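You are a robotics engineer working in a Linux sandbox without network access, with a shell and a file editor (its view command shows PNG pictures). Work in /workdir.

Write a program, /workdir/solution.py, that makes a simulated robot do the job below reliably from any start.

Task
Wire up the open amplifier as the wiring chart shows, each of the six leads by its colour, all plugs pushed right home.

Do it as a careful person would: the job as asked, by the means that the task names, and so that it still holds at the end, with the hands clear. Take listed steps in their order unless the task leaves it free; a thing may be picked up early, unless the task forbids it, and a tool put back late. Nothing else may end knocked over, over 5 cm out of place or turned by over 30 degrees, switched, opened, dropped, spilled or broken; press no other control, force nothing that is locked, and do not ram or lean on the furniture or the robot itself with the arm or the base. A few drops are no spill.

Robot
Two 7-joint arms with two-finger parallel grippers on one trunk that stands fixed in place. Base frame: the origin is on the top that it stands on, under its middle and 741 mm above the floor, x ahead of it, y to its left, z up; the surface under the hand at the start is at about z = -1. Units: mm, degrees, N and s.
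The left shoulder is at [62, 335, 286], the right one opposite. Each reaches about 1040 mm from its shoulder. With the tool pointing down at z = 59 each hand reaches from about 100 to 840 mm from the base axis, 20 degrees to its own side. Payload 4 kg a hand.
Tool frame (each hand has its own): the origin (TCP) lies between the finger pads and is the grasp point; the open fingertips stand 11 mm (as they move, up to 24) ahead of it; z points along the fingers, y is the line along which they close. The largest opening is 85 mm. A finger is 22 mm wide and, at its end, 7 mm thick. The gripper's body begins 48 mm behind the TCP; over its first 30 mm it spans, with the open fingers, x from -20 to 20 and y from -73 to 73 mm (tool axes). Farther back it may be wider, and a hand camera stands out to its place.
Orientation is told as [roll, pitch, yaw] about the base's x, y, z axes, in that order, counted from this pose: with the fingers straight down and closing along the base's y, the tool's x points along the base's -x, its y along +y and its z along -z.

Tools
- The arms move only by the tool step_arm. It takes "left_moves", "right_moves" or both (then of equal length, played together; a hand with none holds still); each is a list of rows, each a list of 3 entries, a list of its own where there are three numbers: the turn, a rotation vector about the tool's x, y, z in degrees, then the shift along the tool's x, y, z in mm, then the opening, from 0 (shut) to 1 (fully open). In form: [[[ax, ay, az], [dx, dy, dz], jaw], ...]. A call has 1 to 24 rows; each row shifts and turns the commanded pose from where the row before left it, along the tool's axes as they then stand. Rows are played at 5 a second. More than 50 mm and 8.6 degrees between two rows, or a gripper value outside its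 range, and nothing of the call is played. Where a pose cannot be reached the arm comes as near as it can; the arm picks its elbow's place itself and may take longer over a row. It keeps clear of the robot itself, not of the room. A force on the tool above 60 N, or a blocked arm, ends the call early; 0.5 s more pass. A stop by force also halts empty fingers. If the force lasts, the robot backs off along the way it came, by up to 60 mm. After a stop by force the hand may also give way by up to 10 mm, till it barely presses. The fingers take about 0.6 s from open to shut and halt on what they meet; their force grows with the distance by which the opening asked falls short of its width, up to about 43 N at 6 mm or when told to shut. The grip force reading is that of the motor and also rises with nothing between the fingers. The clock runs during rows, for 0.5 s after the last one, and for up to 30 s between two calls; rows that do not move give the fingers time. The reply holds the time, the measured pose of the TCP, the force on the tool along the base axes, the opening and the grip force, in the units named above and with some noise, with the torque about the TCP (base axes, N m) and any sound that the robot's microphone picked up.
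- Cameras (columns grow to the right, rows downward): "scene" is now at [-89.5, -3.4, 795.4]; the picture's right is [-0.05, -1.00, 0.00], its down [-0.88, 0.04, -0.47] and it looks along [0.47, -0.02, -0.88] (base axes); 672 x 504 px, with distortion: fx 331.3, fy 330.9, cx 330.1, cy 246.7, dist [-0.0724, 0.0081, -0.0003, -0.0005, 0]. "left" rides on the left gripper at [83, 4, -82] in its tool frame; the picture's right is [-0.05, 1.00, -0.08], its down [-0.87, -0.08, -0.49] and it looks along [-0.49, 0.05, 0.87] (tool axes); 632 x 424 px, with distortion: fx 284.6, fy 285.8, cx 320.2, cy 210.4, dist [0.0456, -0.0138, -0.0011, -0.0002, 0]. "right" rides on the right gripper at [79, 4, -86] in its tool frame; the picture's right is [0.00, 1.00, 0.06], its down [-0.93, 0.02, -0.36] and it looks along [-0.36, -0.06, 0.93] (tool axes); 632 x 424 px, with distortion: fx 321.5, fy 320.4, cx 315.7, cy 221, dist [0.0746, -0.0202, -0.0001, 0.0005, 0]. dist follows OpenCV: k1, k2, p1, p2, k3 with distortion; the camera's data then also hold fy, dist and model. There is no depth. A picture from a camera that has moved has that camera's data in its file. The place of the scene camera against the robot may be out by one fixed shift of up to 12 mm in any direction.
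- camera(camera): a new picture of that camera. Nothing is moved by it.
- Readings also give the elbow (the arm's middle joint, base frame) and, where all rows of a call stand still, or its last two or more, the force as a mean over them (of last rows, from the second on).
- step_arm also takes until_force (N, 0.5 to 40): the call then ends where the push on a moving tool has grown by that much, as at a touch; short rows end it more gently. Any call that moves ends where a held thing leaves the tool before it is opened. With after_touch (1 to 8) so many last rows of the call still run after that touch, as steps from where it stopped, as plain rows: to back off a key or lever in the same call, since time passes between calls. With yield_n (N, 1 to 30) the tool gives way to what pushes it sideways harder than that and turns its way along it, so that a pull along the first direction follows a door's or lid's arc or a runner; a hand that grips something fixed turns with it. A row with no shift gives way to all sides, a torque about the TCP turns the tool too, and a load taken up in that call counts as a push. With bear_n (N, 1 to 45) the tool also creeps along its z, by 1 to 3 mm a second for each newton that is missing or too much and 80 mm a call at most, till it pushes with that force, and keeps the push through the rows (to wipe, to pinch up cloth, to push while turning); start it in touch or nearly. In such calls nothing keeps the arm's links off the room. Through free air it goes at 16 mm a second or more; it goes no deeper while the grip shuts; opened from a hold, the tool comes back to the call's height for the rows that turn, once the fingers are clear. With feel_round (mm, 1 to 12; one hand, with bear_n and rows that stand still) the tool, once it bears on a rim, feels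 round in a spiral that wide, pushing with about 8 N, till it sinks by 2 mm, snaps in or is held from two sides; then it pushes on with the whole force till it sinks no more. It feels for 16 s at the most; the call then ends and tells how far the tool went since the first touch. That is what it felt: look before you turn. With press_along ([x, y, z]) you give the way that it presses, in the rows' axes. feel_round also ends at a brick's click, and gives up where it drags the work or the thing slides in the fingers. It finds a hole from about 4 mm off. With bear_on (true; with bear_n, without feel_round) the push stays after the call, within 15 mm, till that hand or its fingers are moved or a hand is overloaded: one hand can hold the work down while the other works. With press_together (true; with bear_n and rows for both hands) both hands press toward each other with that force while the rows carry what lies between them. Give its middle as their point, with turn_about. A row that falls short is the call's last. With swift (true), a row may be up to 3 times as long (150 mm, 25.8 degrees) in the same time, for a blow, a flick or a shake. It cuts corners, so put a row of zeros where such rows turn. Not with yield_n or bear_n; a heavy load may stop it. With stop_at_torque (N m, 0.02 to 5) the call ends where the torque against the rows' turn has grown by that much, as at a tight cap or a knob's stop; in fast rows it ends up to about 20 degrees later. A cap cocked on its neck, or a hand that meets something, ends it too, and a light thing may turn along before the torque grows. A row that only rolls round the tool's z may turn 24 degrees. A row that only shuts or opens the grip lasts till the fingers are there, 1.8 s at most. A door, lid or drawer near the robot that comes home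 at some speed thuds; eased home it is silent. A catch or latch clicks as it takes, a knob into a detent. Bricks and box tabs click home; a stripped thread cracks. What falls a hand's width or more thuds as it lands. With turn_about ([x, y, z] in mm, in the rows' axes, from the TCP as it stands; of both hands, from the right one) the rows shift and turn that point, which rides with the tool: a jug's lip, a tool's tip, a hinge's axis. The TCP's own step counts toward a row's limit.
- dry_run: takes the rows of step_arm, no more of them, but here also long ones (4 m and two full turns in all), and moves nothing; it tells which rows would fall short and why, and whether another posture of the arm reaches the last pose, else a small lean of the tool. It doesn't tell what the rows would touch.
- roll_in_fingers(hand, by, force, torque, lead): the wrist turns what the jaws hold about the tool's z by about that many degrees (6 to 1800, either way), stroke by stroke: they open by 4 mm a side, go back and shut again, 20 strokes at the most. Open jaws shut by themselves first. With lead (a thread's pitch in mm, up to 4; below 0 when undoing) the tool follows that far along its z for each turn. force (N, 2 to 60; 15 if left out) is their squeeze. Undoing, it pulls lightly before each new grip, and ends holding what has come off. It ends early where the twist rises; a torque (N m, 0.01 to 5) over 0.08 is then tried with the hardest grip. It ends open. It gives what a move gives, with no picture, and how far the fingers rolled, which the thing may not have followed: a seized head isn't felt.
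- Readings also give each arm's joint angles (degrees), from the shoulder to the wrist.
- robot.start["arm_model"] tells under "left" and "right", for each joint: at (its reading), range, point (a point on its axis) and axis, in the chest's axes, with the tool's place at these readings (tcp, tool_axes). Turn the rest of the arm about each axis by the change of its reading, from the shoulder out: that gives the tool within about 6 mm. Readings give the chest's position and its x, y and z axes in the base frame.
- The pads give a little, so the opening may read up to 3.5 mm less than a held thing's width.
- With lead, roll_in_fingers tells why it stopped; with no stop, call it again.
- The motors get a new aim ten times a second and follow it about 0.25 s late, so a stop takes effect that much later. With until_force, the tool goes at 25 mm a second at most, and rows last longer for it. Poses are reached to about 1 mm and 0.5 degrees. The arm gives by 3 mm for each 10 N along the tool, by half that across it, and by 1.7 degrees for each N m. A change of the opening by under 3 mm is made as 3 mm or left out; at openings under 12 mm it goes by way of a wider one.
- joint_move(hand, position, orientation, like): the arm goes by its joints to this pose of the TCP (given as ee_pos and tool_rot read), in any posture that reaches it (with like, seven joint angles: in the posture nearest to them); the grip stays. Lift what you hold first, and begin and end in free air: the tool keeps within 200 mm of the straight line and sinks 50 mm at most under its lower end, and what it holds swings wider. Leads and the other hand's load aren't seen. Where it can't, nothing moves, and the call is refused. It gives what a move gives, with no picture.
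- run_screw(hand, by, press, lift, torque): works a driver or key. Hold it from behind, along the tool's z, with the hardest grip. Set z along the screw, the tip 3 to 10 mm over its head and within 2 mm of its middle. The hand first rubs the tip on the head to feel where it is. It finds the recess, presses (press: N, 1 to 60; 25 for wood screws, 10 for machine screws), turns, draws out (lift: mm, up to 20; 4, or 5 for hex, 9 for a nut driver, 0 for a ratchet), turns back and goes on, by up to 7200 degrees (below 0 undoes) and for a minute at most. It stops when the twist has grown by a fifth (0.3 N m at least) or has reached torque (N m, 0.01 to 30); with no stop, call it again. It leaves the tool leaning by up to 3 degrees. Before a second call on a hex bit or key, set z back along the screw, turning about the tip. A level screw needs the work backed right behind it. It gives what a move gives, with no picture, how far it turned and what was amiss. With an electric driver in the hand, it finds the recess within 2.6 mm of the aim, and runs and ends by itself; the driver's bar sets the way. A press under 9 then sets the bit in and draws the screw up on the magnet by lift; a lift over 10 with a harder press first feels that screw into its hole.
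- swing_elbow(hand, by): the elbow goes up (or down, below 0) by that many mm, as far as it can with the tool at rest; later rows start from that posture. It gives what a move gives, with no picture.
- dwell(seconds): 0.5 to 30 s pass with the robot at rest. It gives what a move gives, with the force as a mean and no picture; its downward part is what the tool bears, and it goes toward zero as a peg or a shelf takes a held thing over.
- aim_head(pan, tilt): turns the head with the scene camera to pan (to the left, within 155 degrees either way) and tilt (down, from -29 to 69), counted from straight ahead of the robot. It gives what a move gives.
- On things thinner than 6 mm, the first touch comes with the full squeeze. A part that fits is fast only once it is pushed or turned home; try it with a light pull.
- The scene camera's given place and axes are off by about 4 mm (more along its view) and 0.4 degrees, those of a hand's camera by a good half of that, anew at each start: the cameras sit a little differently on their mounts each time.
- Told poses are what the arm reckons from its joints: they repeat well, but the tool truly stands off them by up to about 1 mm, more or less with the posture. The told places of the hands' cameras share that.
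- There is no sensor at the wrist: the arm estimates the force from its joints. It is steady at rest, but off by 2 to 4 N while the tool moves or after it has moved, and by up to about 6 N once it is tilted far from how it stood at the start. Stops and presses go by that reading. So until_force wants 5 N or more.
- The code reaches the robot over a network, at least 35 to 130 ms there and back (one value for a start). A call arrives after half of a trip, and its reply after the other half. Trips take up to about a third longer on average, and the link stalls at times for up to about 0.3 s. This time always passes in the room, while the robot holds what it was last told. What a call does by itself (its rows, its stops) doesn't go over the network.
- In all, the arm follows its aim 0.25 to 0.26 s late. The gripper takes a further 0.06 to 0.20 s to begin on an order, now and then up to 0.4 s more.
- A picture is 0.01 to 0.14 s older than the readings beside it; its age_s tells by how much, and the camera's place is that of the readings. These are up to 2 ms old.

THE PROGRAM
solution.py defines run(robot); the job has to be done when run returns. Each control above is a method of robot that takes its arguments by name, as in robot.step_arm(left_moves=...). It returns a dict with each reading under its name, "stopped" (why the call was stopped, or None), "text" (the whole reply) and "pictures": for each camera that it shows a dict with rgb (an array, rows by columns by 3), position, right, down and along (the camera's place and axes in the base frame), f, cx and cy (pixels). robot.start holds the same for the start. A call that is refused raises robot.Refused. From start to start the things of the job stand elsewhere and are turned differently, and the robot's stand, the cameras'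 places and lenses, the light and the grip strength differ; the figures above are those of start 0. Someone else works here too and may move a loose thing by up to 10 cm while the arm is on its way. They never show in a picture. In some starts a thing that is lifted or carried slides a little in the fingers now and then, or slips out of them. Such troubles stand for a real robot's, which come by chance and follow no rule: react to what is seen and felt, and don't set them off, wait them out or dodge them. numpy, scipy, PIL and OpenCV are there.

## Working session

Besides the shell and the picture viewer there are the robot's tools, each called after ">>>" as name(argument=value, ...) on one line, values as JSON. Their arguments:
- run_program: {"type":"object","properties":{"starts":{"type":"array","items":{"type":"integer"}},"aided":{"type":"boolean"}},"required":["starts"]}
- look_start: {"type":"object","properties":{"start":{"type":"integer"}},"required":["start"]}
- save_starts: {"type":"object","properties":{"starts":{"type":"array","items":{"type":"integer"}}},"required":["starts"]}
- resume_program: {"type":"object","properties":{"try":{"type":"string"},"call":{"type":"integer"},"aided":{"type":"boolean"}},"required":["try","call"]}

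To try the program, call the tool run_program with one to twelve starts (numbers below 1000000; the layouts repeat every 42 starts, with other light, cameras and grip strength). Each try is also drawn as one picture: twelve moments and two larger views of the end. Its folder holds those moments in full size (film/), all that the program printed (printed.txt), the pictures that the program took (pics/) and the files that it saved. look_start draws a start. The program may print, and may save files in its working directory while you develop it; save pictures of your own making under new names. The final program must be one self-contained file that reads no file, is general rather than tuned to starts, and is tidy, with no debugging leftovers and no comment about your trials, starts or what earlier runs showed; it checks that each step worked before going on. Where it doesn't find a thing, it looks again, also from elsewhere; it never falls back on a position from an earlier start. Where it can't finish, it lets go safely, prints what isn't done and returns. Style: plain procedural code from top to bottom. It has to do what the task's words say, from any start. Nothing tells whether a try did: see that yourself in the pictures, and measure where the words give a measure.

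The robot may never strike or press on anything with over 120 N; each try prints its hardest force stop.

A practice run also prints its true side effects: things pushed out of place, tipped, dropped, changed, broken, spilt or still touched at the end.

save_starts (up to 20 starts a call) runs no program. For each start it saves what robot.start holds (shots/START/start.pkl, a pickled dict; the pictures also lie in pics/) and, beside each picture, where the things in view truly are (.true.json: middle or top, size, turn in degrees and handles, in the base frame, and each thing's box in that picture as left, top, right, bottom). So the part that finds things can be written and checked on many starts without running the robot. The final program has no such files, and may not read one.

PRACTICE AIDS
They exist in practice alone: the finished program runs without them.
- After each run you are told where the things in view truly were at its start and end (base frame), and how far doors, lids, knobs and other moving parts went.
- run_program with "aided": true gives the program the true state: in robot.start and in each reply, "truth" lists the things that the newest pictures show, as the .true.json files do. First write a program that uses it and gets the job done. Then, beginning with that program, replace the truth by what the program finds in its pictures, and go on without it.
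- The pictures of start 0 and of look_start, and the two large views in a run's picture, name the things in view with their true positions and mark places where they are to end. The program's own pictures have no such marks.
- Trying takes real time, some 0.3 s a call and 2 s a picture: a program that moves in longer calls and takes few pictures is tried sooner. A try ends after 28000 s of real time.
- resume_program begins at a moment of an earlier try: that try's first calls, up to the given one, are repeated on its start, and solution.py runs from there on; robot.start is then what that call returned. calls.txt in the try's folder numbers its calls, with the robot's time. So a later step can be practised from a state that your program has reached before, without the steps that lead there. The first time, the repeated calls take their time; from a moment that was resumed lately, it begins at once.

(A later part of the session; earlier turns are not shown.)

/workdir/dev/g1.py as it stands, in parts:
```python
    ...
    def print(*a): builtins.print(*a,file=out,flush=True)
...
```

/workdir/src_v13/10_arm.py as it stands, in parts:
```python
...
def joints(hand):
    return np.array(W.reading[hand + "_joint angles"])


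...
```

```bash
cd /workdir && cat dev/dbg.py | head -150; awk '$1+0>=1255 && $1+0<=1348' runs/044_start417/log.txt | cut -c1-220 | head -120
```

```text
# ---- debug wrappers
import pickle,time,traceback,json
_jo=open('joints.txt','w')
_out=open('log.txt','w');_t0=time.time();_log=[];_truth={}
np.set_printoptions(precision=1,suppress=True,linewidth=220)
def say(*a): print('%5.0f %4.0f'%(W.reading['time'],time.time()-_t0),*[round(float(x),2) if isinstance(x,(float,np.floating)) else x for x in a],file=_out,flush=True)
def wrap(name,after):
    f=globals()[name]
    def g(*a,**k):
        r=f(*a,**k);after(r,*a,**k);return r
    globals()[name]=g
class Counted:
    def __init__(s,r): s.r=r;s.n=0
    def __getattr__(s,k):
        f=getattr(s.r,k)
        if k in('start','Refused'): return f
        def g(**kw):
            s.n+=1
            try: r=f(**kw)
            except s.r.Refused as e: say('  REFUSED',k,e);raise
            if k=='dry_run' and 'fall short' in r['text']: say('  dry',r['text'][:170])
            elif k!='dry_run' and k!='camera' and (r['stopped'] and 'until_force' not in kw or 'out of reach' in r['text']): say('  STOP',k,r['stopped'] or 'out of reach')
            if k=='step_arm' and kw.get('until_force')==SNAG_FORCE and r['stopped']: say('   felt',[r[h+'_contact_force'] for h in HANDS if h+'_moves' in kw])
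            for so in list(getattr(W,'seated',[]))[:1]:
                a=[np.array(t['centre']) for t in r.get('truth') or [] if t['name']==W.seated[so]+' plug' and t.get('tilt',90)<15]
                if a and min(norm(x-_truth.get('amp',x)) for x in a)<40 or len(a)==2 or _truth.get('so')!=so and a:
                    if _truth.get('so')!=so: _truth.update(so=so,amp=min(a,key=lambda x:norm(x-socket_top(so))))
                    a=min(a,key=lambda x:norm(x-_truth['amp']))
                    if norm(a-_truth['amp'])>3.2: say('  AMP MOVED',a-_truth['amp'],k,[f.name for f in traceback.extract_stack()[-9:-2] if f.name not in('g','<genexpr>')],'call',s.n);_truth['amp']=a
            if 'left_joint angles' in r and k not in('camera','dry_run'): print(json.dumps([s.n,k,r['time'],[r[h+'_joint angles'] for h in HANDS],[r[h+'_contact_force'] for h in HANDS],[r[h+'_finger_gap'] for h in HANDS],r['stopped'],[f.name for f in traceback.extract_stack()[-9:-2] if f.name not in('g','<genexpr>')],kw if k=='joint_move' or len(kw.get('left_moves') or kw.get('right_moves') or [])>3 else None]),file=_jo,flush=True)
            if r.get('heard'): say('  heard',r['heard'])
            return r
        return g
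def take(camera):
    r=W.robot.camera(camera=camera);pic=r['pictures'][camera]
    _log.append((camera,pic,{k:v for k,v in W.reading.items() if k not in('pictures','truth')},r.get('truth')))
    _truth['now']=r.get('truth') or [];_truth['n']=W.robot.n
    return as_view(camera,pic)
def tr(colour): return [(t['centre'],t.get('tilt')) for t in _truth.get('now',[]) if t['name']==colour+' plug']
def hd(a): return int(np.degrees(np.arctan2(a[1],a[0])))
def pl(p): return '%s h%d t%d s%.2f'%(middle_of(p).round(),hd(p.axis),-np.degrees(np.arcsin(p.axis[2])),p.score)
def now(c): return [(t['centre'],t.get('tilt')) for t in W.reading.get('truth',[]) if t['name']==c+' plug']
def near(p): return min(now(_truth['c']),key=lambda t:norm(t[0]-p),default=None)
wrap('study_bench',lambda r:say('study',r,W.amp_middle,np.degrees(W.amp_yaw),W.bench,'%.3f'%W.scale,[W.camera_fix[h][:3] for h in HANDS],{c:sum(p.colour==c for p in W.plugs) for c in TINTS}))
_ns=next_step
def next_step(c):
    _truth.update(c=c);r=_ns(c)
    say('find',c,r and r.kind,'#%d'%(len(_log)-1),[pl(p) for p in loose_plugs(c)],tr(c));return r
wrap('best_drag',lambda r,c,o:say('  DRAG',r and (r.hand,r.point,r.path[-1],round(r.gap),round(r.cost,1))))
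wrap('drag_lead',lambda r,c,d:say('  dragged',now(c),'call',W.robot.n))
wrap('gap_under_plug',lambda r,v,c,t:(say('    GAP #%d'%(len(_log)-1),r,near(t),near(t) and near(t)[0][2]-t[2]),_gaps.append((len(_log)-1,t,_truth['c']))))
_gaps=[]
wrap('feel_along',lambda r,h,ps,*a:r<len(ps) and say('  SNAG',[f.name for f in traceback.extract_stack()[-4:-2]],r,len(ps),force_on(h),measured_pose(h)[0],W.reading['stopped'],'call',W.robot.n))
wrap('best_pick',lambda r,c,o:say('  pick',r and (r.hand,pl(r.plug),'lean %d skew %.1f cost %.1f onward %.1f sock %d'%(r.lean,r.skew,r.cost,r.onward[0].cost,r.onward[0].socket))))
wrap('wiring_order',lambda r:say('order',r))
wrap('close_on',lambda r,h,p,R:holds(h) or say('    closed',W.gap[h],W.reading[h+'_finger_gap'],measured_pose(h)[0]-p))
wrap('best_pull',lambda r,c,s:say('  PULL',r and (r.hand,r.socket,r.lean,r.cost)))
wrap('best_move',lambda r,c,o,s:say('  move',r and (r.hand,pl(r.plug),'back %d lean %d flip %d cost %.1f'%(r.back,r.lean,r.flip,r.cost),r.onward[0][0])))
wrap('refine_plug',lambda r,v,p,s=5:s==6 and say('    refine #%d'%(len(_log)-1),r and ((r.face-p.face)[:2],hd(r.axis)-hd(p.axis))))
def _tu(r,pick):
    h=pick.hand;p,R=measured_pose(h);_truth['tip']=tip_height(p,R);_truth['lean']=pick.lean
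    say('  take_up',r if r is not None else 'FAILED','skew',pick.skew,'back',pick.back,'gap',W.reading[h+'_finger_gap'],W.reading[h+'_grasp_force'],'tip z',tip_height(p,R),near(p),'call',W.robot.n)
wrap('take_up',_tu)
wrap('travel',lambda r,h,q,*a:r or say('  travel failed',h,joints(h),q))
wrap('go_to',lambda r,h,p,R:r or say('  go_to failed',h,p))
wrap('stand_aside',lambda r,h,*a:say('  STAND ASIDE',measured_pose(h)[0]))
wrap('take_standing',lambda r,h,*a:say('  take_standing',r,W.reading[h+'_finger_gap']))
wrap('pull_out',lambda r,h,*s:say('  pull_out',r,W.reading[h+'_finger_gap']))
wrap('go_and_look',lambda r,h,t,*a:r or say('  no view',h,t))
wrap('plan_delivery',lambda o,h,f,os:say('  route',o and 'sock %d side %d way %s %s %.1f rank %d/%d'%(o.socket,hd(o.side),o.landing is not None and (hd(o.landing),int(norm(o.landing)),float(o.swerve)),o.q.round(),o.cost,[x is o for x in os].index(True),len(os))))
wrap('sight_socket',lambda r,ss,s:say('    sight #%d'%(len(_log)-1),r-socket_top(s),[x[0] for x in ss[-1][1]]) or _truth.update(top=r))
_ia=inspect_amp
def inspect_amp():
    a=dict(W.seated);m=W.amp_middle;_ia()
    if a!=W.seated or m is not W.amp_middle: say('INSPECT #%d'%(len(_log)-1),set(a)-set(W.seated),W.amp_middle-m)
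_ph=push_home
def rel(e,R): return np.array([e@unit(-R[:,2]*[1,1,0]),e@R[:,1],e[2]])
def push_home(hand,c,face,o):
    socket,R=o.socket,o.R
    _truth['face']=face;_truth['first']=None;_truth['k']=0;_truth['sh']=0;r=_ph(hand,c,face,o);_truth.pop('face');t=near(socket_top(socket));f=_truth['first']
    say('  PUSH',socket,r,hand,'probes',_truth['k'],'shoulder',_truth['sh'],'lean',o.lean,'tip',_truth.get('tip'),'err',f and t and (rel(np.array(f[0])-t[0],R),f[1],t[1]),'call',W.robot.n);return r
def where(h):
    p,R=measured_pose(h);return rel(p+R@_truth['face']-_truth['top'],R),W.reading[h+'_contact_force'][2],near(p)
def _cd(r,h,p,R,rises):
    if 'face' in _truth and rises[-1]<0:
        _truth['k']+=1;say('    probe',*where(h))
        if _truth['first'] is None: _truth['first']=near(p)
wrap('come_down',_cd)
def _sh(r,h,by,*a,**k): _truth['peak']=max(_truth.get('peak',0),W.reading[h+'_contact_force'][2])
wrap('shift',_sh)
wrap('touch_down',lambda r,h,m:(say('    touch',m,*where(h)),_truth.update(peak=0,sh=_truth['sh']+(m==14))))
_wi=press;_truth['tr']=[]
def press(h,most,*a):
    r=_wi(h,most,*a);say('    bear',most,r,*where(h),'|',' '.join(_truth['tr']));_truth['tr']=[];return r
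def _bo(r,h,spot,f):
    w=where(h);_truth['tr'].append('%.1f,%.1f,%d,%s%s'%(w[0][0],w[0][2],r,w[2] and w[2][1],'!'*('snap' in W.sounds)))
wrap('bear_on',_bo)
def _ps(r,h,t,o,s,m): say('    finish',s,r,'|',' '.join(_truth['tr']));_truth['tr']=[];_truth['sh']=int(not s)
wrap('press_shoulder',_ps)
_run=run
def run(robot):
    try: _run(Counted(robot));say('END',W.seated)
    except Exception: traceback.print_exc(file=_out);_out.flush();raise
    finally: W.gaps=_gaps;pickle.dump((_log,{k:v for k,v in vars(W).items() if k not in('robot','heights','loops','reading','clutter','plugs')}),open('log.pkl','wb'))
wrap('plug_is_gone',lambda r,s:say('  GONE?',s,r,'#%d'%(len(_log)-1)))
_ll=cord_over
def lead_now(c): return [t['centre'] for t in _truth.get('now',[]) if t['name']==c+' lead']
wrap('best_turn_over',lambda r,c,cord:say('  TURNOVER',c,lead_now(c),r and (r.hand,r.point,r.path[-1],r.cost)))
def cord_over(s,c,*a):
    n=len(_log);r=_ll(s,c,*a)
    if len(_log)>n: say('  LOOP?',s,c,r is not None,r is not None and (len(r),r.mean(0)-socket_top(s)),'#%d-%d'%(n,len(_log)-1))
    return r
wrap('plan_laying',lambda r,*a:r or say('  NO LAYING'))
_pl=plug_is_left
def plug_is_left(s):
    n=len(_log);r=_pl(s)
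    if len(_log)>n: say('  LEFT?',s,r,'#%d-%d'%(n,len(_log)-1))
    return r
_psp=press_stray_plug
def press_stray_plug(c,s):
    _truth.update(face=np.array([8.,0,32]),c=c,sh=0,k=0,first=None);_psp(c,s);_truth.pop('face');say('  STRAY',s,s in W.seated)
wrap('plan_carry',lambda r,h,f,st,*a:len(st)==7 and st[3][1]==0 and say('  UNHOOK',bool(r)))
 1279 1621     sight #101 [-1.3  4.9  0.1] [0, 1]
 1280 1622     sight #102 [-1.5  4.9 -0.2] [0, 1]
 1284 1629     touch 16 [-0.8  4.9  9.9] 8.1 ([284.0, 179.0, 58.0], 1)
 1288 1634     probe [-1.2 -0.1  7.7] 2.4 ([287.0, 182.0, 55.0], 0)
 1294 1644     bear 21.0 False [-0.7 -0.2  1.1] 20.5 ([288.0, 182.0, 49.0], 1) | -0.7,6.6,6,1 -0.8,6.3,7,1 -0.7,4.4,6,1 -0.8,3.8,8,1 -0.7,3.3,11,1 -0.8,2.7,13,1 -0.7,2.1,16,1 -0.7,1.6,18,1 -0.7,1.1,21,1
 1304 1654     touch 14 [-9.4 -0.7 24.7] 3.7 ([288.0, 183.0, 49.0], 1)
 1327 1683     bear 32.0 False [-10.   -0.9  22.3] 32.1 ([287.0, 183.0, 47.0], 3) | -0.8,1.1,4,1 -0.9,1.1,1,1 -9.3,24.7,7,2 -9.4,24.7,11,2 -9.4,24.7,15,2 -9.5,24.6,18,2 -9.6,24.6,22,3 -9.6,24.6,25,3 -9.6,24.6,29,3 -9.7,2
 1329 1685     finish False False | -10.5,22.4,10,3 -10.5,22.4,3,3
 1333 1689   take_standing True 12.0
 1333 1692   AMP MOVED [ 3. -4. 10.] step_arm ['deliver', 'push_home', 'push_home', 'pull_out', 'follow'] call 709
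 1335 1692   pull_out True 12.0
 1335 1692   PUSH 0 False right probes 1 shoulder 1 lean 55.0 tip 9.1 err (array([ -3.5,  -1. , -12. ]), 0, 2) call 709
 1335 1712   AMP MOVED [ -4. 147.   1.] step_arm ['wire_lead', 'unplug', 'deliver', 'feel_along', 'follow'] call 710
 1343 1719    felt [[0.9, 1.6, -14.4]]
 1343 1719   AMP MOVED [9. 4. 1.] step_arm ['deliver', 'stand_aside', 'feel_along', 'follow'] call 712
 1346 1719   SNAG ['g', 'stand_aside'] 2 6 [  0.9   1.6 -14.4] [257.9 321.  109. ] stopped in row 3 (right hand): the force on the tool changed by as much as was asked; the commanded pose now lies on the row's line, as f
 1346 1719   STAND ASIDE [257.9 321.  109. ]
 1346 1721   AMP MOVED [-5.  7. -9.] step_arm ['run', '_run', 'wire_lead', 'unplug', 'deliver', 'let_go', 'set_gap'] call 713
```

```bash
cd /workdir && awk '$1+0<=1280' runs/044_start417/log.txt | grep -v "dry\b" | cut -c1-330 | head -150
```

```text
   88   64 study True [362.7  62.5] 4.95 -4.28 0.919 [array([1.5, 2.2, 1.8]), array([ 2.5, -1.7, -4.4])] {'white': 2, 'yellow': 2, 'red': 2, 'green': 2, 'blue': 2, 'purple': 2}
   88   65   pick ('left', '[500. 266.   2.] h-52 t0 s1.80', 'lean 40 skew 0.0 cost 5.3 onward 1.3 sock 5')
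  100   75   pick ('left', '[500. 266.   2.] h-50 t0 s1.80', 'lean 55 skew 0.0 cost 2.8 onward 0.0 sock 5')
  100   75 find blue pick #14 ['[500. 266.   2.] h-50 t0 s1.80', '[398. 238.   2.] h-70 t0 s1.79'] [([398.0, 237.0, 2.0], 90), ([501.0, 265.0, 2.0], 90)]
  114   84     refine #15 (array([ 2.1, -1.2]), 0)
  120   87   take_up [ 1.3 -0.  33.8] skew 0.0 back 19.3 gap 12.0 33.7 tip z 1.69 ([501.0, 265.0, 2.0], 90) call 42
  120   87   route sock 5 side 29 way (170, 193, 0.0) [ 31.  47.   0.  97. -35.  60. -37.] 0.0 rank 0/21
  175  180     sight #16 [ 0.  -0.6  0.3] [2, 3, 4, 5, 6]
  176  182     sight #17 [ 0.2 -0.6  0.3] [2, 3, 4, 5, 6, 10, 11]
  181  189     touch 16 [-0.5  5.6  9. ] 4.7 ([317.0, -28.0, 56.0], 1)
  184  194     probe [-0.2  0.   7. ] 5.4 ([315.0, -23.0, 54.0], 1)
  189  201   heard snap
  190  201     bear 21.0 True [-0.4  0.6  0.5] 15.2 ([315.0, -24.0, 47.0], 0) | -0.2,6.9,7,1 -0.3,6.6,11,1 -0.6,5.7,11,1 -0.6,5.3,14,1 -0.6,4.9,16,0 -0.5,4.5,19,0 -0.4,0.5,16,0!
  200  219     touch 14 [-11.7   0.1  20.5] 5.9 ([315.0, -24.0, 47.0], 1)
  206  232     finish True True | -0.5,0.5,1,1 -11.7,20.4,9,1 -11.8,20.5,13,1 -11.6,20.2,16,1 -11.5,20.1,21,0 -11.4,20.1,25,0 -11.3,20.1,31,0 -11.3,19.9,6,0 -11.5,20.0,0,1
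  208  235     GAP #18 -0.0 ([315.0, -24.0, 47.0], 1) 10.55
  208  235   PUSH 5 True left probes 1 shoulder 0 lean 55.0 tip 1.69 err (array([ 0.5, -0.9,  7. ]), 1, 1) call 81
  238  255   pick ('right', '[219. -31.   2.] h134 t0 s1.60', 'lean 35 skew 0.4 cost 14.5 onward 0.8 sock 10')
  238  256   move ('right', '[219. -31.   2.] h134 t0 s1.60', 'back 12 lean 0 flip 1 cost 9.8', array([186.2,  77.1,  20. ]))
  238  256 find blue move #21 ['[219. -31.   2.] h134 t0 s1.60'] [([219.0, -31.0, 2.0], 90), ([315.0, -24.0, 47.0], 1)]
  250  264     refine #22 (array([ 0.2, -0.3]), 0)
  256  267   take_up [10.8  0.  18.7] skew 0.0 back 12.5 gap 12.0 33.5 tip z 1.08 ([219.0, -31.0, 2.0], 90) call 103
  274  304   HOOKED blue [([288.0, -136.0, 3.0], 100), ([315.0, -24.0, 47.0], 0)]
  291  327   pick ('left', '[ 363. -102.    7.] h-76 t37 s1.55', 'lean 45 skew 0.0 cost 3.3 onward 0.0 sock 10')
  291  327 find blue pick #25 ['[ 363. -102.    7.] h-76 t37 s1.55'] [([347.0, -106.0, 6.0], 61), ([315.0, -24.0, 47.0], 0)]
  299  340     refine #26 None
  299  340   take_up FAILED skew 0.0 back 19.3 gap 20.8 0.0 tip z 80.71 ([337.0, -109.0, 5.0], 66) call 124
  315  354   pick ('right', '[ 341. -106.    6.] h-121 t28 s1.53', 'lean 35 skew 0.4 cost 10.6 onward 0.8 sock 10')
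  315  355   move None
  315  355 find blue pick #29 ['[ 341. -106.    6.] h-121 t28 s1.53'] [([342.0, -107.0, 5.0], 66), ([315.0, -24.0, 47.0], 0)]
  345  373     refine #30 (array([ 0.2, -0.8]), -1)
  351  385     closed 0.0 2.0 [ 2.6 -2.1  4.5]
  358  395   take_up FAILED skew 0.44 back 19.3 gap 20.8 0.0 tip z 104.34 ([315.0, -23.0, 47.0], 1) call 148
  364  400   pick ('right', '[ 341. -106.    6.] h-121 t28 s1.53', 'lean 35 skew 0.4 cost 15.6 onward 0.8 sock 10')
  375  407   pick None
  375  408   move None
  375  413   PULL ('right', 5, np.float64(45.0), np.float64(14.678923579996487))
  375  413 find blue pull #33 ['[ 345. -100.    8.] h-137 t40 s1.69'] [([345.0, -100.0, 5.0], 67), ([315.0, -23.0, 47.0], 1)]
  388  420     sight #34 [-0.5  0.   0. ] [0, 1, 2, 3, 4, 6]
  392  422   take_standing True 12.0
  392  423   route sock 5 side 0 way (-144, 220, 0.0) [ 32.  59.   0.  77. -22.  85. -22.] 2.7 rank 0/22
  392  426   heard pop
  394  426   pull_out True 12.0
  426  480     sight #35 [-1.  -0.  -0.3] [1, 2, 3, 4, 5, 6]
  428  483     sight #36 [-0.8 -0.1 -0.1] [1, 2, 3, 4, 6]
  432  489     touch 16 [0.3 4.5 8.6] 4.6 ([315.0, -28.0, 56.0], 0)
  436  495     probe [-0.2  0.3  6.8] 5.9 ([315.0, -23.0, 54.0], 0)
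  439  502   heard snap
  440  502     bear 21.0 True [ 0.4 -0.1  0.8] 15.1 ([315.0, -23.0, 48.0], 0) | -0.2,6.7,7,0 0.4,5.5,10,0 0.4,5.0,13,0 0.6,4.7,15,0 0.5,4.3,18,1 0.4,0.8,15,0!
  449  518     touch 14 [-6.6  0.1 26.7] 4.3 ([315.0, -23.0, 47.0], 1)
  458  537     finish True True | 0.4,0.7,-2,0 -6.7,24.3,4,1 -6.7,22.3,5,1 -6.7,22.4,9,1 -6.5,22.3,13,1 -6.5,21.5,17,1 -6.5,21.4,22,1 -6.6,21.4,26,1 -6.8,21.0,30,1 -7.0,21.0,4,0 -7.1,21.0,0,0
  459  539     GAP #37 -0.0 ([315.0, -23.0, 47.0], 0) 10.88
  459  539   PUSH 5 True right probes 1 shoulder 0 lean 45.0 tip 104.34 err (array([0., 0., 7.]), 0, 0) call 206
  479  555   pick None
  479  556   move ('left', '[245. -97.   2.] h-146 t0 s1.74', 'back 12 lean 0 flip 1 cost 8.3', array([ 210.3, -128.2,   20. ]))
  479  556 find blue move #40 ['[245. -97.   2.] h-146 t0 s1.74'] [([244.0, -98.0, 2.0], 90), ([315.0, -23.0, 47.0], 0)]
  505  572     refine #41 (array([ 0.1, -0.1]), 0)
  511  585   take_up [12.  0. 21.] skew 0.0 back 12.5 gap 11.6 33.7 tip z 3.4 ([239.0, -103.0, 2.0], 89) call 228
  511  599    felt [[1.7, 2.5, 0.9]]
  522  610   SNAG ['move_plug', 'lay_down'] 7 8 [1.7 2.3 2.6] [ 215.2 -125.2   36.5] stopped in row 1 (left hand): the held thing left the tool; the commanded pose is now the measured one call 232
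  541  634   pick ('right', '[ 241. -104.    2.] h-138 t0 s1.69', 'lean 35 skew -0.4 cost 12.9 onward 0.8 sock 10')
  541  635   move ('left', '[ 241. -104.    2.] h-138 t0 s1.69', 'back 12 lean 0 flip 1 cost 9.4', array([182.5, -86.7,  20. ]))
  541  635 find blue move #43 ['[ 241. -104.    2.] h-138 t0 s1.69'] [([241.0, -105.0, 2.0], 90), ([314.0, -24.0, 47.0], 3)]
  547  639     refine #44 (array([1.5, 1.1]), 0)
  553  648   take_up [10.9 -0.  21. ] skew 0.0 back 12.5 gap 11.6 33.6 tip z 3.36 ([237.0, -108.0, 3.0], 90) call 251
  553  663    felt [[1.6, 1.3, 1.0]]
  565  673   SNAG ['move_plug', 'lay_down'] 11 12 [3.2 4.  4.2] [192.8 -83.6  37.3] stopped in row 1 (left hand): the force on the tool changed by as much as was asked; the commanded pose now lies on the row's line, as far along as the tool got call 255
  584  701   pick ('right', '[ 238. -110.    2.] h-144 t0 s1.73', 'lean 35 skew 0.0 cost 8.2 onward 0.8 sock 10')
  584  701 find blue pick #46 ['[ 238. -110.    2.] h-144 t0 s1.73'] [([238.0, -111.0, 2.0], 90), ([314.0, -24.0, 47.0], 4)]
  599  708     refine #47 (array([ 0.1, -0.7]), 0)
  604  717   take_up [ 7.8  0.  31.5] skew 0.0 back 19.3 gap 12.0 33.7 tip z 1.63 ([236.0, -113.0, 2.0], 90) call 276
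  604  717   route sock 10 side -69 way False [  8.  53.  -0. 109. -67.  60. -20.] 0.8 rank 0/4
  622  758     sight #48 [0.6 0.8 0.6] [2, 3, 4, 8, 9, 10, 11]
  623  762     sight #49 [ 0.2  1.5 -0. ] [4, 9, 10, 11]
  627  771     touch 16 [ 0.6  4.4 11. ] 4.3 ([392.0, -12.0, 55.0], 4)
  630  778     probe [ 0.  -0.3 10.7] 8.9 ([396.0, -10.0, 55.0], 4)
  634  785     probe [ 1.9 -1.1 10.8] 5.6 ([397.0, -12.0, 55.0], 3)
  637  792     probe [-1.7  0.1 11.2] 7.1 ([395.0, -9.0, 55.0], 3)
  640  799     probe [0.9 1.6 8.9] 3.3 ([395.0, -12.0, 53.0], 2)
  643  807   heard snap
  644  807     bear 21.0 True [1.  1.2 3.1] 7.4 ([395.0, -12.0, 48.0], 2) | 0.9,8.3,4,2 1.0,7.5,6,2 0.8,6.9,7,2 1.1,4.8,7,2 1.0,3.1,7,2!
  653  823     touch 14 [-8.7  0.5 22.3] 2.0 ([395.0, -11.0, 47.0], 3)
  660  839     finish True True | 0.9,3.0,2,2 -8.6,22.4,7,3 -8.6,22.0,11,3 -8.6,22.1,17,3 -8.3,21.8,21,3 -8.3,21.9,25,3 -8.3,21.9,29,3 -8.3,21.5,32,3 -8.5,21.4,7,3 -8.7,21.3,1,3
  662  841     GAP #50 -0.0 ([395.0, -11.0, 47.0], 3) 10.83
  662  841   PUSH 10 True right probes 4 shoulder 0 lean 35.0 tip 1.63 err (array([-0.6, -1.3,  8. ]), 4, 3) call 326
  674  850   pick ('left', '[348. 338.   2.] h-105 t0 s1.66', 'lean 55 skew 0.0 cost 2.0 onward 0.0 sock 0')
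  689  861   pick ('left', '[349. 339.   2.] h-102 t0 s1.76', 'lean 55 skew 0.0 cost 1.8 onward 0.0 sock 0')
  689  861 find white pick #54 ['[284. 289.   2.] h-67 t0 s1.78', '[349. 339.   2.] h-102 t0 s1.76'] [([286.0, 287.0, 2.0], 90), ([350.0, 336.0, 2.0], 90)]
  705  871     refine #55 (array([ 1.4, -1.6]), 0)
  711  875   take_up [ 1.5  0.  33.8] skew 0.0 back 19.3 gap 11.6 34.0 tip z 1.56 ([350.0, 336.0, 2.0], 90) call 349
  711  875   route sock 0 side -40 way (-160, 193, 0.0) [37. 46. -0. 99.  2. 70.  2.] 0.0 rank 0/18
  749  940     sight #56 [0.2 0.7 0.2] [0, 1]
  750  942     sight #57 [ 0.1  1.1 -0.2] [0, 1, 2]
  754  950     touch 16 [ 0.7  5.6 11.5] 5.7 ([296.0, 164.0, 58.0], 1)
  758  955     probe [-0.1 -0.   8.8] 3.7 ([299.0, 169.0, 55.0], 1)
  764  966   heard snap
  764  966     bear 21.0 True [-0.2 -0.1 -0.7] 19.1 ([299.0, 168.0, 45.0], 0) | -0.1,8.2,3,1 -0.1,7.2,6,1 -0.2,5.5,5,1 -0.3,4.6,9,1 -0.3,4.3,12,1 -0.2,3.6,15,0 -0.1,2.8,18,0 -0.2,1.2,17,0 -0.2,-0.7,18,0!
  774  978     touch 14 [-11.6   0.1  19.9] 5.6 ([299.0, 169.0, 45.0], 1)
  779  984     finish True True | -0.3,-1.3,-1,1 -11.5,19.8,9,1 -11.6,19.8,15,1 -11.6,19.8,20,1 -11.5,19.9,28,1 -11.1,19.8,33,0 -11.1,19.7,2,0
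  780  986     GAP #58 0.0 ([299.0, 168.0, 45.0], 0) 8.98
  780  986   PUSH 0 True left probes 1 shoulder 0 lean 55.0 tip 1.56 err (array([-0.6, -0.8, 10. ]), 1, 0) call 387
  799  999   pick ('right', '[120. 176.   6.] h-155 t22 s1.59', 'lean 55 skew 0.0 cost 5.3 onward 0.0 sock 1')
  799  999 find white pick #61 ['[120. 176.   6.] h-155 t22 s1.59'] [([119.0, 174.0, 5.0], 67), ([299.0, 168.0, 45.0], 0)]
  799  999   NO HOOK
  799 1000   pick ('right', '[120. 176.   6.] h-155 t22 s1.59', 'lean 55 skew 0.0 cost 5.3 onward 0.0 sock 1')
  816 1012   pick ('right', '[121. 175.   6.] h-156 t22 s1.80', 'lean 55 skew 0.0 cost 3.3 onward 0.0 sock 1')
  816 1012 find white pick #63 ['[121. 175.   6.] h-156 t22 s1.80'] [([119.0, 174.0, 5.0], 67), ([299.0, 168.0, 45.0], 0)]
  822 1016     refine #64 (array([-0.2, -0.3]), 0)
  827 1021   take_up [ 2.6 -0.  32.9] skew 0.0 back 19.3 gap 12.0 33.8 tip z 6.14 ([120.0, 174.0, 5.0], 81) call 413
  827 1022   route sock 1 side -149 way False [ 78.  38.   0. 125. 107.  26.  29.] 0.0 rank 0/18
  839 1045     sight #65 [ 0.8  0.8 -0.6] [1, 2, 3, 4, 7, 8, 9]
  841 1049     sight #66 [ 1.   0.8 -0.5] [1, 2, 3, 4, 8, 9]
  846 1057     touch 16 [-0.3  4.2 10.8] 6.1 ([303.0, 114.0, 57.0], 15)
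  849 1062     probe [-0.7  0.6 10.5] 7.3 ([305.0, 111.0, 57.0], 16)
  852 1068     probe [ 1.2  0.4 10.3] 7.8 ([303.0, 110.0, 57.0], 18)
  856 1074     probe [-3.  -0.5 10. ] 8.5 ([307.0, 111.0, 56.0], 20)
  863 1085     probe [2.4 3.1 7.8] 1.3 ([300.0, 111.0, 55.0], 24)
  869 1096     bear 21.0 False [ 1.4  4.1 -1.2] 13.6 ([300.0, 112.0, 47.0], 36) | -3.5,9.9,9,20 -3.7,9.4,11,21 -4.5,9.1,13,23 -4.4,9.1,15,23 -5.0,8.9,19,23 2.6,5.7,3,24 2.8,4.4,3,25 2.5,2.8,4,27 2.5,1.3,4,29 2.7,0.4,4,30 1.9,-1.0,7,35 1.8,-1.0,9,35 1.4,-1.2,13,36
  881 1119     touch 14 [-10.9   2.2  16.3] 4.0 ([313.0, 116.0, 45.0], 6)
  882 1120     finish False False | 2.3,-0.8,1,37 2.2,-0.7,1,37 0.9,0.0,1,37 -10.4,16.1,1,6
  886 1127   take_standing True 12.0
  888 1133   pull_out True 12.0
  888 1133   PUSH 1 False right probes 4 shoulder 1 lean 55.0 tip 6.14 err (array([  5.8,  -0.1, -14. ]), 16, 27) call 466
  912 1174   pick ('right', '[121. 175.   6.] h-156 t22 s1.80', 'lean 45 skew 0.0 cost 7.9 onward 0.7 sock 1')
  922 1182   pick ('right', '[131. 175.   7.] h150 t36 s1.77', 'lean 55 skew 0.0 cost 5.2 onward 1.8 sock 1')
  922 1187   PULL ('left', 0, np.float64(55.0), np.float64(7.439771267936411))
  922 1187 find white pick #69 ['[131. 175.   7.] h150 t36 s1.77'] [([130.0, 176.0, 9.0], 54), ([299.0, 168.0, 45.0], 0)]
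  935 1193     refine #70 (array([-0.5,  0.5]), 1)
  940 1198   take_up [ 2.8  0.  32.8] skew 0.0 back 19.3 gap 12.0 34.0 tip z 9.1 ([129.0, 175.0, 9.0], 54) call 487
  940 1198   route sock 1 side -30 way False [ 40.  51.  -0.  88. -38.  61. -45.] 1.8 rank 0/19
  954 1226     sight #71 [-0.1  1.1 -0. ] [1, 2, 3, 7]
  955 1231     sight #72 [-0.3  1.2 -0.4] [1, 2, 7]
  959 1243     touch 16 [ 0.2  4.1 10.3] 7.8 ([303.0, 105.0, 58.0], 1)
  962 1252     probe [-0.9 -0.   7.7] 2.2 ([304.0, 110.0, 55.0], 0)
  971 1276     bear 21.0 False [-0.7  0.  -0.5] 23.4 ([304.0, 109.0, 47.0], 0) | -0.8,7.3,2,0 -0.7,6.7,5,0 -0.6,4.3,4,0 -0.7,3.8,6,0 -0.8,3.0,8,0 -0.6,2.5,12,0 -0.8,1.3,13,1 -0.6,0.5,14,1 -0.6,-0.0,17,0 -0.7,-0.6,19,0 -0.7,-0.5,22,0
  974 1289    felt [[1.1, 0.7, -1.9]]
  977 1292   SNAG ['g', 'press_shoulder'] 0 1 [ 1.7  1.5 -4.8] [310.8 105.9  87.2] stopped in row 1 (right hand): the force on the tool changed by as much as was asked; the commanded pose now lies on the row's line, as far along as the tool got call 516
  977 1292     finish False False | -0.7,-0.5,4,0 -0.7,-0.5,2,0
  981 1301   take_standing True 12.0
  984 1306   pull_out True 12.0
  984 1306   PUSH 1 False right probes 1 shoulder 1 lean 55.0 tip 9.1 err (array([ -0.5,  -0.9, -16. ]), 0, 1) call 521
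 1008 1344   pick ('right', '[131. 175.   7.] h150 t36 s1.77', 'lean 40 skew 0.0 cost 9.0 onward 3.3 sock 1')
 1018 1351   pick ('left', '[133. 174.   2.] h130 t0 s1.79', 'lean 45 skew 0.0 cost 7.5 onward 0.7 sock 1')
 1018 1352   move ('right', '[133. 174.   2.] h130 t0 s1.79', 'back 39 lean 20 flip -1 cost 13.2', array([252.1, 273. ,  22.4]))
 1018 1357   PULL ('left', 0, np.float64(55.0), np.float64(-3.560228732063589))
 1018 1357 find white pull #75 ['[133. 174.   2.] h130 t0 s1.79'] [([131.0, 176.0, 7.0], 90), ([299.0, 168.0, 45.0], 0)]
 1040 1367     sight #76 [0.1 0.6 0. ] [1, 2, 3]
 1044 1369   take_standing True 12.0
 1044 1370   route sock 0 side 0 way (119, 220, 0.0) [ 21.  45.   0. 103. -13.  66. -12.] 3.4 rank 0/33
 1044 1374   AMP MOVED [ 4. -2. 11.] step_arm ['_run', 'wire_lead', 'unplug', 'pull_out', 'follow'] call 545
```

```bash
cd /workdir && cat > dev/t80.py <<'E'
import json,glob,sys
for f in sorted(glob.glob('runs/0*/joints.txt')):
    if int(f[5:8])<30: continue
    rows=[]
    for l in open(f):
        try: rows.append(json.loads(l))
        except Exception: pass
    cur=[]
    for i,r in enumerate(rows):
        if len(r)>7 and 'pull_out' in r[7]:
            h=0 if r[5][0]<14 else 1
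            if not cur: cur.append('%s t%d %s before %s'%(f[5:17],r[2],[x for x in r[7] if x in('unplug','push_home')][-1:],rows[i-1][4][h]))
            cur.append(str(r[4][h])+('S' if r[6] else ''))
        elif cur:
            print(' '.join(cur)[:260]);cur=[]
E
python3 dev/t80.py
```

```text
032_start33/ t247 [] before [0.2, -2.6, 2.6] [-0.3, -2.2, -2.4]
032_start33/ t357 [] before [2.1, 0.2, 1.5] [-0.5, -0.7, -0.6]
032_start36/ t463 [] before [2.5, 0.6, 0.1] [0.0, -1.6, -2.3]
032_start75/ t243 [] before [-1.5, 0.5, 0.4] [-4.0, 2.6, 0.8]
032_start75/ t353 [] before [-2.6, 1.2, 0.9] [-3.1, 1.5, 1.9]
032_start75/ t467 [] before [-0.4, 3.4, 3.4] [1.2, 2.6, 2.6]
032_start75/ t581 [] before [-0.2, 0.5, 0.9] [-1.0, 2.8, -1.7]
032_start75/ t682 [] before [-3.3, 0.7, 0.6] [-0.4, 1.4, -1.6]
032_start75/ t785 [] before [-3.8, 1.2, 2.1] [-2.0, 1.6, -0.6]
032_start75/ t906 [] before [0.3, 2.1, 2.4] [-1.3, 1.9, 1.4]
032_start75/ t1022 [] before [-1.1, -1.2, -0.3] [-0.6, -0.2, -4.2]
032_start75/ t1137 [] before [-2.4, -3.6, -1.1] [-0.5, -2.3, -2.6]
033_start153 t1163 [] before [-0.2, -1.6, -0.2] [-1.1, -0.8, -1.8]
033_start158 t387 ['push_home'] before [0.5, 2.9, 0.9] [0.6, 2.9, 0.6]
033_start158 t1203 ['push_home'] before [-0.1, 1.4, 0.4] [-0.9, 0.2, 0.3]
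033_start159 t241 [] before [-0.8, -1.3, 1.7] [-0.9, -0.5, -3.9]
033_start159 t349 [] before [1.0, 1.8, 1.0] [-0.4, -0.1, -2.1]
033_start159 t860 [] before [1.1, -0.9, 1.8] [0.0, -1.4, -1.7]
033_start159 t1302 [] before [0.1, -0.7, 1.0] [0.4, -0.4, -3.5]
033_start159 t1653 [] before [-0.2, -1.4, 0.1] [0.4, 0.5, -4.2]
033_start162 t480 [] before [0.0, -1.2, 0.3] [-0.4, -2.4, -2.1]
033_start162 t1029 ['push_home'] before [0.1, -2.6, 0.0] [0.0, -1.4, -1.5]
033_start165 t815 ['push_home'] before [0.5, -0.1, 2.4] [-0.5, 0.3, 0.9]
033_start165 t1136 [] before [-1.3, -0.1, 1.3] [-1.3, -1.5, 1.5]
033_start176 t708 [] before [0.1, -0.7, 1.2] [-0.5, -1.2, -0.4]
034_start126 t1490 ['push_home'] before [-0.4, 1.7, -0.7] [-0.8, -0.2, -1.5]
034_start176 t485 ['unplug'] before [1.1, 0.3, 0.6] [-0.3, -2.0, -1.6]
034_start176 t612 ['unplug'] before [1.1, -1.1, 0.9] [0.2, -0.8, -1.4]
034_start176 t726 ['unplug'] before [1.6, -0.7, 1.8] [-0.4, -1.4, -1.8]
034_start176 t1142 ['unplug'] before [-1.2, -1.0, -0.9] [0.3, -1.0, -0.6]
034_start176 t1451 ['unplug'] before [0.3, -1.2, -0.9] [0.2, -0.4, -0.3]
034_start176 t2316 ['unplug'] before [-1.3, -1.2, 2.6] [-0.4, 0.0, -0.8]
034_start176 t2905 ['push_home'] before [0.0, -0.2, 1.9] [1.0, 0.4, -0.9]
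034_start176 t2968 ['unplug'] before [1.1, 0.3, 1.2] [-0.3, -1.2, -0.6]
034_start176 t3083 ['unplug'] before [-0.7, 0.7, -0.2] [0.3, 0.7, -0.4]
034_start207 t656 ['push_home'] before [0.9, 0.3, -1.9] [0.1, -0.4, -1.5]
034_start207 t1516 ['unplug'] before [-2.8, -2.1, 6.8] [-1.3, -4.3, -2.7]
034_start207 t1569 ['unplug'] before [0.6, -1.8, -0.4] [0.4, -2.2, -2.5] [1.8, -2.4, -1.3] [1.5, -2.1, -1.5] [0.2, -1.9, -0.1] [-0.8, -0.7, -1.3] [1.8, -2.9, -1.0]
034_start207 t1630 ['unplug'] before [0.7, -3.1, -0.3] [0.6, -1.8, -1.9] [0.9, -2.9, -0.7] [1.7, -2.4, -0.6] [0.5, -1.8, -1.0] [2.2, -1.5, -1.6] [0.1, -1.4, -1.3]
034_start207 t1874 ['unplug'] before [-0.1, 1.5, -1.3] [0.1, 0.5, -2.5] [0.5, 0.2, -1.1] [-0.1, 0.5, -1.0] [-0.7, 0.9, -0.5] [-0.6, 0.8, -1.7] [-0.9, 0.0, -1.1]
034_start75/ t256 ['unplug'] before [-2.1, -2.4, -0.2] [-2.2, -2.0, -3.2]
034_start75/ t377 ['unplug'] before [-2.2, -0.3, 0.8] [-1.5, -3.4, -1.7]
035_start165 t646 ['push_home'] before [-0.1, -0.1, 0.8] [-2.6, -1.5, 1.3]
035_start207 t1263 ['unplug'] before [-0.2, -5.2, 2.7] [1.3, -2.2, -4.1]S [-1.0, -2.7, 0.9]
035_start207 t1352 ['push_home'] before [-0.8, -2.2, 0.0] [0.1, -2.1, -1.2]
035_start207 t1889 ['push_home'] before [-1.9, -1.4, 3.2] [-1.4, -0.8, 1.4]
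035_start207 t2221 ['unplug'] before [0.6, 0.3, -2.8] [-1.6, 0.4, -3.8]
035_start207 t2529 ['unplug'] before [1.1, -0.6, 0.3] [0.6, -2.0, -1.7]
035_start207 t2621 ['push_home'] before [2.0, 0.2, -1.9] [1.6, 0.0, -2.6]
035_start207 t2676 ['unplug'] before [-3.2, -0.2, -1.3] [-0.1, 0.7, -2.9]
035_start207 t3303 ['unplug'] before [0.7, 1.9, -0.5] [0.3, 0.3, -2.4]
035_start218 t624 ['unplug'] before [-1.2, -0.3, -0.2] [-0.3, -1.4, 0.1]
037_start236 t395 ['unplug'] before [0.2, -3.1, -1.3] [1.1, -3.6, -2.2]
037_start236 t674 ['push_home'] before [-0.3, 1.2, 1.8] [-0.9, 2.1, -2.3]
037_start236 t851 ['unplug'] before [0.2, -3.5, 4.0] [0.2, 0.6, 0.0]
037_start236 t975 ['unplug'] before [-1.4, -4.0, -0.1] [-2.5, -2.7, -1.0]
037_start236 t1086 ['unplug'] before [-0.2, 0.7, 1.1] [-3.1, -2.2, 0.4]
037_start236 t1196 ['unplug'] before [-1.4, -2.8, -0.7] [-1.3, -2.2, -1.6]
037_start236 t1315 ['unplug'] before [-2.2, 0.8, -0.2] [-1.4, 0.8, -1.2]
037_start236 t1431 ['unplug'] before [-1.8, -1.8, 1.7] [1.0, 0.9, 0.3]
037_start249 t404 ['unplug'] before [-1.4, -1.9, 3.6] [-0.8, -0.3, 2.0]
037_start249 t634 ['push_home'] before [1.1, 0.0, 1.3] [0.9, -0.8, 1.0]
037_start249 t1106 ['unplug'] before [0.7, -0.3, 1.9] [7.6, -6.6, -19.3] [2.5, -3.7, -15.3] [6.7, -6.4, -18.6] [-0.4, 0.2, -14.5] [3.0, -4.8, -17.8] [-3.2, 5.9, -10.5]
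037_start249 t1156 ['unplug'] before [-0.2, 0.0, 1.1] [3.1, -5.3, -21.3] [1.1, -1.2, -14.8] [4.6, -4.4, -20.6] [-3.8, 6.8, -13.4] [2.5, -2.9, -17.8] [-4.6, 4.7, -14.0]
037_start249 t1202 ['unplug'] before [2.3, -0.4, 1.8] [3.6, -4.1, -17.7] [1.0, -0.6, -14.1] [0.5, -2.0, 1.3]
038_start300 t1690 ['unplug'] before [-2.5, 1.5, 0.8] [-3.5, 0.9, -0.6]
038_start300 t1817 ['unplug'] before [-4.4, 1.4, 1.4] [-3.1, 1.8, -0.3]
038_start300 t1945 ['unplug'] before [0.4, 2.0, 2.0] [-1.7, 3.3, -0.3]
038_start300 t2065 ['unplug'] before [-2.3, 1.8, 1.3] [-2.4, 2.7, 0.8]
038_start301 t1385 ['unplug'] before [0.2, 1.2, -1.9] [-0.8, 0.5, -4.4]
038_start301 t2089 ['unplug'] before [-3.1, 0.6, -2.8] [-1.6, 1.4, -4.2]
038_start302 t646 ['unplug'] before [2.7, 1.5, 1.0] [2.9, 0.1, -0.6]
038_start302 t760 ['unplug'] before [2.4, 2.3, 1.5] [2.6, 2.2, -0.9]
038_start302 t896 ['unplug'] before [-1.1, 0.4, 0.7] [1.6, 1.0, -2.0]
038_start302 t1007 ['push_home'] before [1.1, 1.9, -0.9] [1.5, -0.8, -1.6]
038_start302 t1219 ['unplug'] before [3.2, 2.2, 2.8] [4.6, 2.5, -1.8]
038_start302 t1544 ['unplug'] before [2.7, 2.7, 1.1] [3.5, 2.8, 1.3]
038_start302 t1789 ['unplug'] before [2.8, 1.8, 0.8] [3.0, 1.9, -1.1]
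038_start302 t2690 ['unplug'] before [1.1, -0.3, 1.1] [1.0, 7.4, -24.8] [-0.1, 3.4, -1.6]
038_start302 t3324 ['unplug'] before [3.7, 1.5, 2.4] [1.4, 2.2, 0.1]
038_start302 t3448 ['unplug'] before [1.1, 2.4, 1.3] [3.0, 3.3, -1.3]
038_start302 t3702 ['unplug'] before [5.6, 1.5, 2.3] [2.3, 0.9, 0.8]
038_start302 t3834 ['unplug'] before [3.5, 0.1, 1.7] [4.0, 0.3, 1.3]
038_start302 t3921 ['unplug'] before [2.3, 4.2, 2.7] [2.7, 1.9, 1.1]
038_start302 t4078 ['unplug'] before [1.6, -0.7, -0.9] [3.7, 10.2, -14.3] [0.7, 2.3, -2.4]S [3.3, 12.7, -10.6] [4.0, 10.3, -9.0] [1.1, 2.5, -0.9]S [3.7, 14.9, -10.6] [1.8, 4.1, 0.6]S [0.6, -1.3, 0.2] [2.1, 2.3, -1.2]S [1.5, 2.9, 0.1]S [0.5, 3.0, 0.9]S [-0.7, -
038_start302 t4165 ['unplug'] before [0.7, -0.4, 2.4] [2.7, 0.4, -1.0]
038_start302 t4404 ['unplug'] before [4.9, -0.8, 1.7] [4.8, 1.1, -0.9]
038_start302 t4534 ['unplug'] before [2.5, -2.4, -0.9] [1.5, -0.5, -1.1]
038_start302 t4668 ['unplug'] before [2.8, -0.8, 3.2] [3.4, -1.8, -0.5]S [3.1, 1.1, 1.0]
038_start302 t4988 ['unplug'] before [3.8, -0.4, 1.4] [1.5, -0.5, -0.8]
038_start302 t5114 ['unplug'] before [2.9, 0.3, 1.9] [1.4, 0.4, 0.8]
038_start302 t5347 ['unplug'] before [3.4, -0.3, 1.5] [4.4, 0.2, 0.5]
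038_start302 t5488 ['unplug'] before [-0.5, 1.5, 4.3] [-0.3, 0.3, -2.1]
038_start327 t243 ['unplug'] before [-0.5, 1.1, 1.3] [-1.4, 1.3, 0.0]
038_start327 t353 ['unplug'] before [0.8, 0.9, 2.5] [1.1, 0.6, 0.6]
038_start327 t451 ['unplug'] before [-1.6, -0.5, 1.4] [0.7, 0.2, 0.1]
038_start327 t554 ['unplug'] before [0.1, 0.9, 0.7] [0.4, 1.4, -0.2]
038_start327 t657 ['unplug'] before [0.1, 0.7, 1.4] [-0.1, 1.6, 0.8]
038_start327 t764 ['unplug'] before [-0.7, 1.4, 4.0] [0.5, 0.4, 1.2]
038_start327 t874 ['unplug'] before [0.2, 2.6, 2.0] [1.2, 0.9, -0.7]
038_start327 t997 ['unplug'] before [4.9, -2.9, -4.3] [1.7, 3.9, -19.2] [3.2, -2.8, -3.7]
038_start333 t1635 ['unplug'] before [-1.6, 1.3, 2.3] [-1.9, 4.8, -17.5] [-1.5, 2.9, -13.5] [-0.7, -0.3, 1.8]
038_start333 t1865 ['push_home'] before [-1.2, -0.3, 3.7] [1.6, 0.7, 2.1]
038_start333 t2016 ['push_home'] before [-1.1, 1.1, 1.1] [-0.6, 1.5, -0.1]
038_start333 t2159 ['push_home'] before [-1.1, 0.2, 3.6] [-1.9, 1.1, 2.4]
040_start326 t300 ['unplug'] before [0.7, 4.1, -1.6] [1.8, 1.2, -3.5]
040_start333 t382 ['unplug'] before [-2.1, 0.6, 1.9] [1.9, 6.7, -17.2] [2.2, 4.4, -16.4] [1.2, 5.3, -16.5] [-3.4, -2.1, -15.0] [-0.1, 0.6, -15.9] [-4.8, -9.0, -7.0]
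040_start333 t428 ['unplug'] before [-0.9, 0.8, 2.3] [-0.8, 0.5, -0.2]
041_start302 t959 ['unplug'] before [3.1, 2.1, -1.8] [1.2, 0.4, -2.2]
041_start306 t1649 ['push_home'] before [0.1, 0.4, 0.2] [0.0, 0.5, 0.2]
041_start307 t514 ['unplug'] before [-0.4, -0.7, 0.5] [0.8, -1.1, -2.7]
041_start369 t696 ['unplug'] before [-1.4, 0.4, 3.6] [-2.3, -1.8, 0.6]
043_start413 t495 ['unplug'] before [-0.2, -0.5, -0.3] [-0.2, -2.4, -3.3]
043_start414 t466 ['unplug'] before [0.7, -1.1, 1.5] [1.9, -1.8, 1.1]
043_start416 t264 ['push_home'] before [1.9, -1.7, 2.1] [1.3, -1.0, 1.2]
043_start416 t1175 ['push_home'] before [-0.2, 0.5, 3.7] [2.3, 0.8, 0.1]
043_start416 t2522 ['unplug'] before [-0.5, -2.6, 2.8] [0.1, -3.4, 1.1]
043_start416 t2737 ['push_home'] before [-0.6, -2.7, 4.6] [0.0, -0.8, 1.6]
043_start417 t933 ['push_home'] before [-1.3, 0.1, 0.6] [-2.4, 0.4, 0.1]
043_start418 t672 ['push_home'] before [-0.1, 0.9, 0.9] [0.2, 1.3, -1.3]
043_start422 t605 ['push_home'] before [-0.8, 2.9, 1.2] [-1.9, 2.8, -0.6]
043_start422 t1265 ['push_home'] before [0.0, 1.1, 1.0] [-1.3, 0.1, -1.4]
043_start422 t1394 ['push_home'] before [2.7, 1.2, -0.1] [2.8, -1.4, -3.0]
044_start413 t621 ['push_home'] before [1.5, -1.3, 0.8] [-0.1, 0.5, -0.3]
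044_start413 t733 ['push_home'] before [-1.1, -1.7, 0.7] [0.7, -0.3, -0.3]
044_start415 t328 ['push_home'] before [0.1, 4.4, 0.2] [-0.1, 3.5, -1.6]
044_start415 t400 ['unplug'] before [-0.6, 1.2, 2.0] [-1.3, 2.4, 0.9]
044_start417 t394 ['unplug'] before [2.6, -0.4, 0.5] [1.9, -1.4, -1.6]
044_start417 t888 ['push_home'] before [-1.9, 0.6, 0.3] [0.1, 1.1, -0.7]
044_start417 t983 ['push_home'] before [2.2, 0.8, -0.5] [1.1, -0.3, -2.3]
044_start417 t1046 ['unplug'] before [-0.2, 0.4, 1.5] [4.9, -5.1, -17.6] [3.5, -4.7, -15.3] [4.0, -6.0, -18.2] [-3.3, 5.1, -13.2] [-1.7, 2.0, -14.7] [-3.8, 6.0, -13.2]
044_start417 t1091 ['unplug'] before [0.7, -1.1, 0.5] [3.4, -4.4, -18.0] [-0.1, 0.7, -13.9] [1.7, -2.4, -17.2] [-2.8, 6.1, -14.5] [1.8, -1.9, -18.8] [-5.0, 8.5, -12.2]
044_start417 t1154 ['unplug'] before [0.0, -1.2, 0.0] [3.7, -4.4, -18.0] [4.3, -4.8, -15.9] [3.5, -4.7, -18.0] [-0.1, 0.7, -13.7] [1.3, 0.5, -16.9] [-3.1, 5.0, -12.0]
044_start417 t1239 ['unplug'] before [1.5, -0.9, 0.6] [3.7, -4.4, -18.4] [4.4, -2.9, -16.0] [4.7, -4.6, -18.6] [3.9, -1.1, 4.1] [1.0, -0.1, -1.1]
044_start417 t1335 ['push_home'] before [1.5, -0.2, 0.9] [3.3, -3.3, -17.8]
044_start417 t1466 ['unplug'] before [0.4, 2.0, 3.5] [1.2, 2.6, -6.4]S [0.8, 0.7, -16.0] [-2.0, 3.1, 6.5] [-0.8, 1.4, -15.1] [-0.5, 5.2, 6.4] [1.4, -0.1, -16.0] [-2.2, 4.5, 6.5]
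044_start417 t1743 ['push_home'] before [-1.8, -0.8, 2.3] [-0.9, 2.0, 0.7]
044_start417 t1897 ['push_home'] before [0.9, -6.4, 7.4] [1.3, -0.1, -1.0]
044_start417 t2043 ['push_home'] before [-0.7, -3.3, 7.4] [1.4, 3.9, -15.4] [-0.5, 3.3, 6.1] [0.1, 2.5, 1.4]
```

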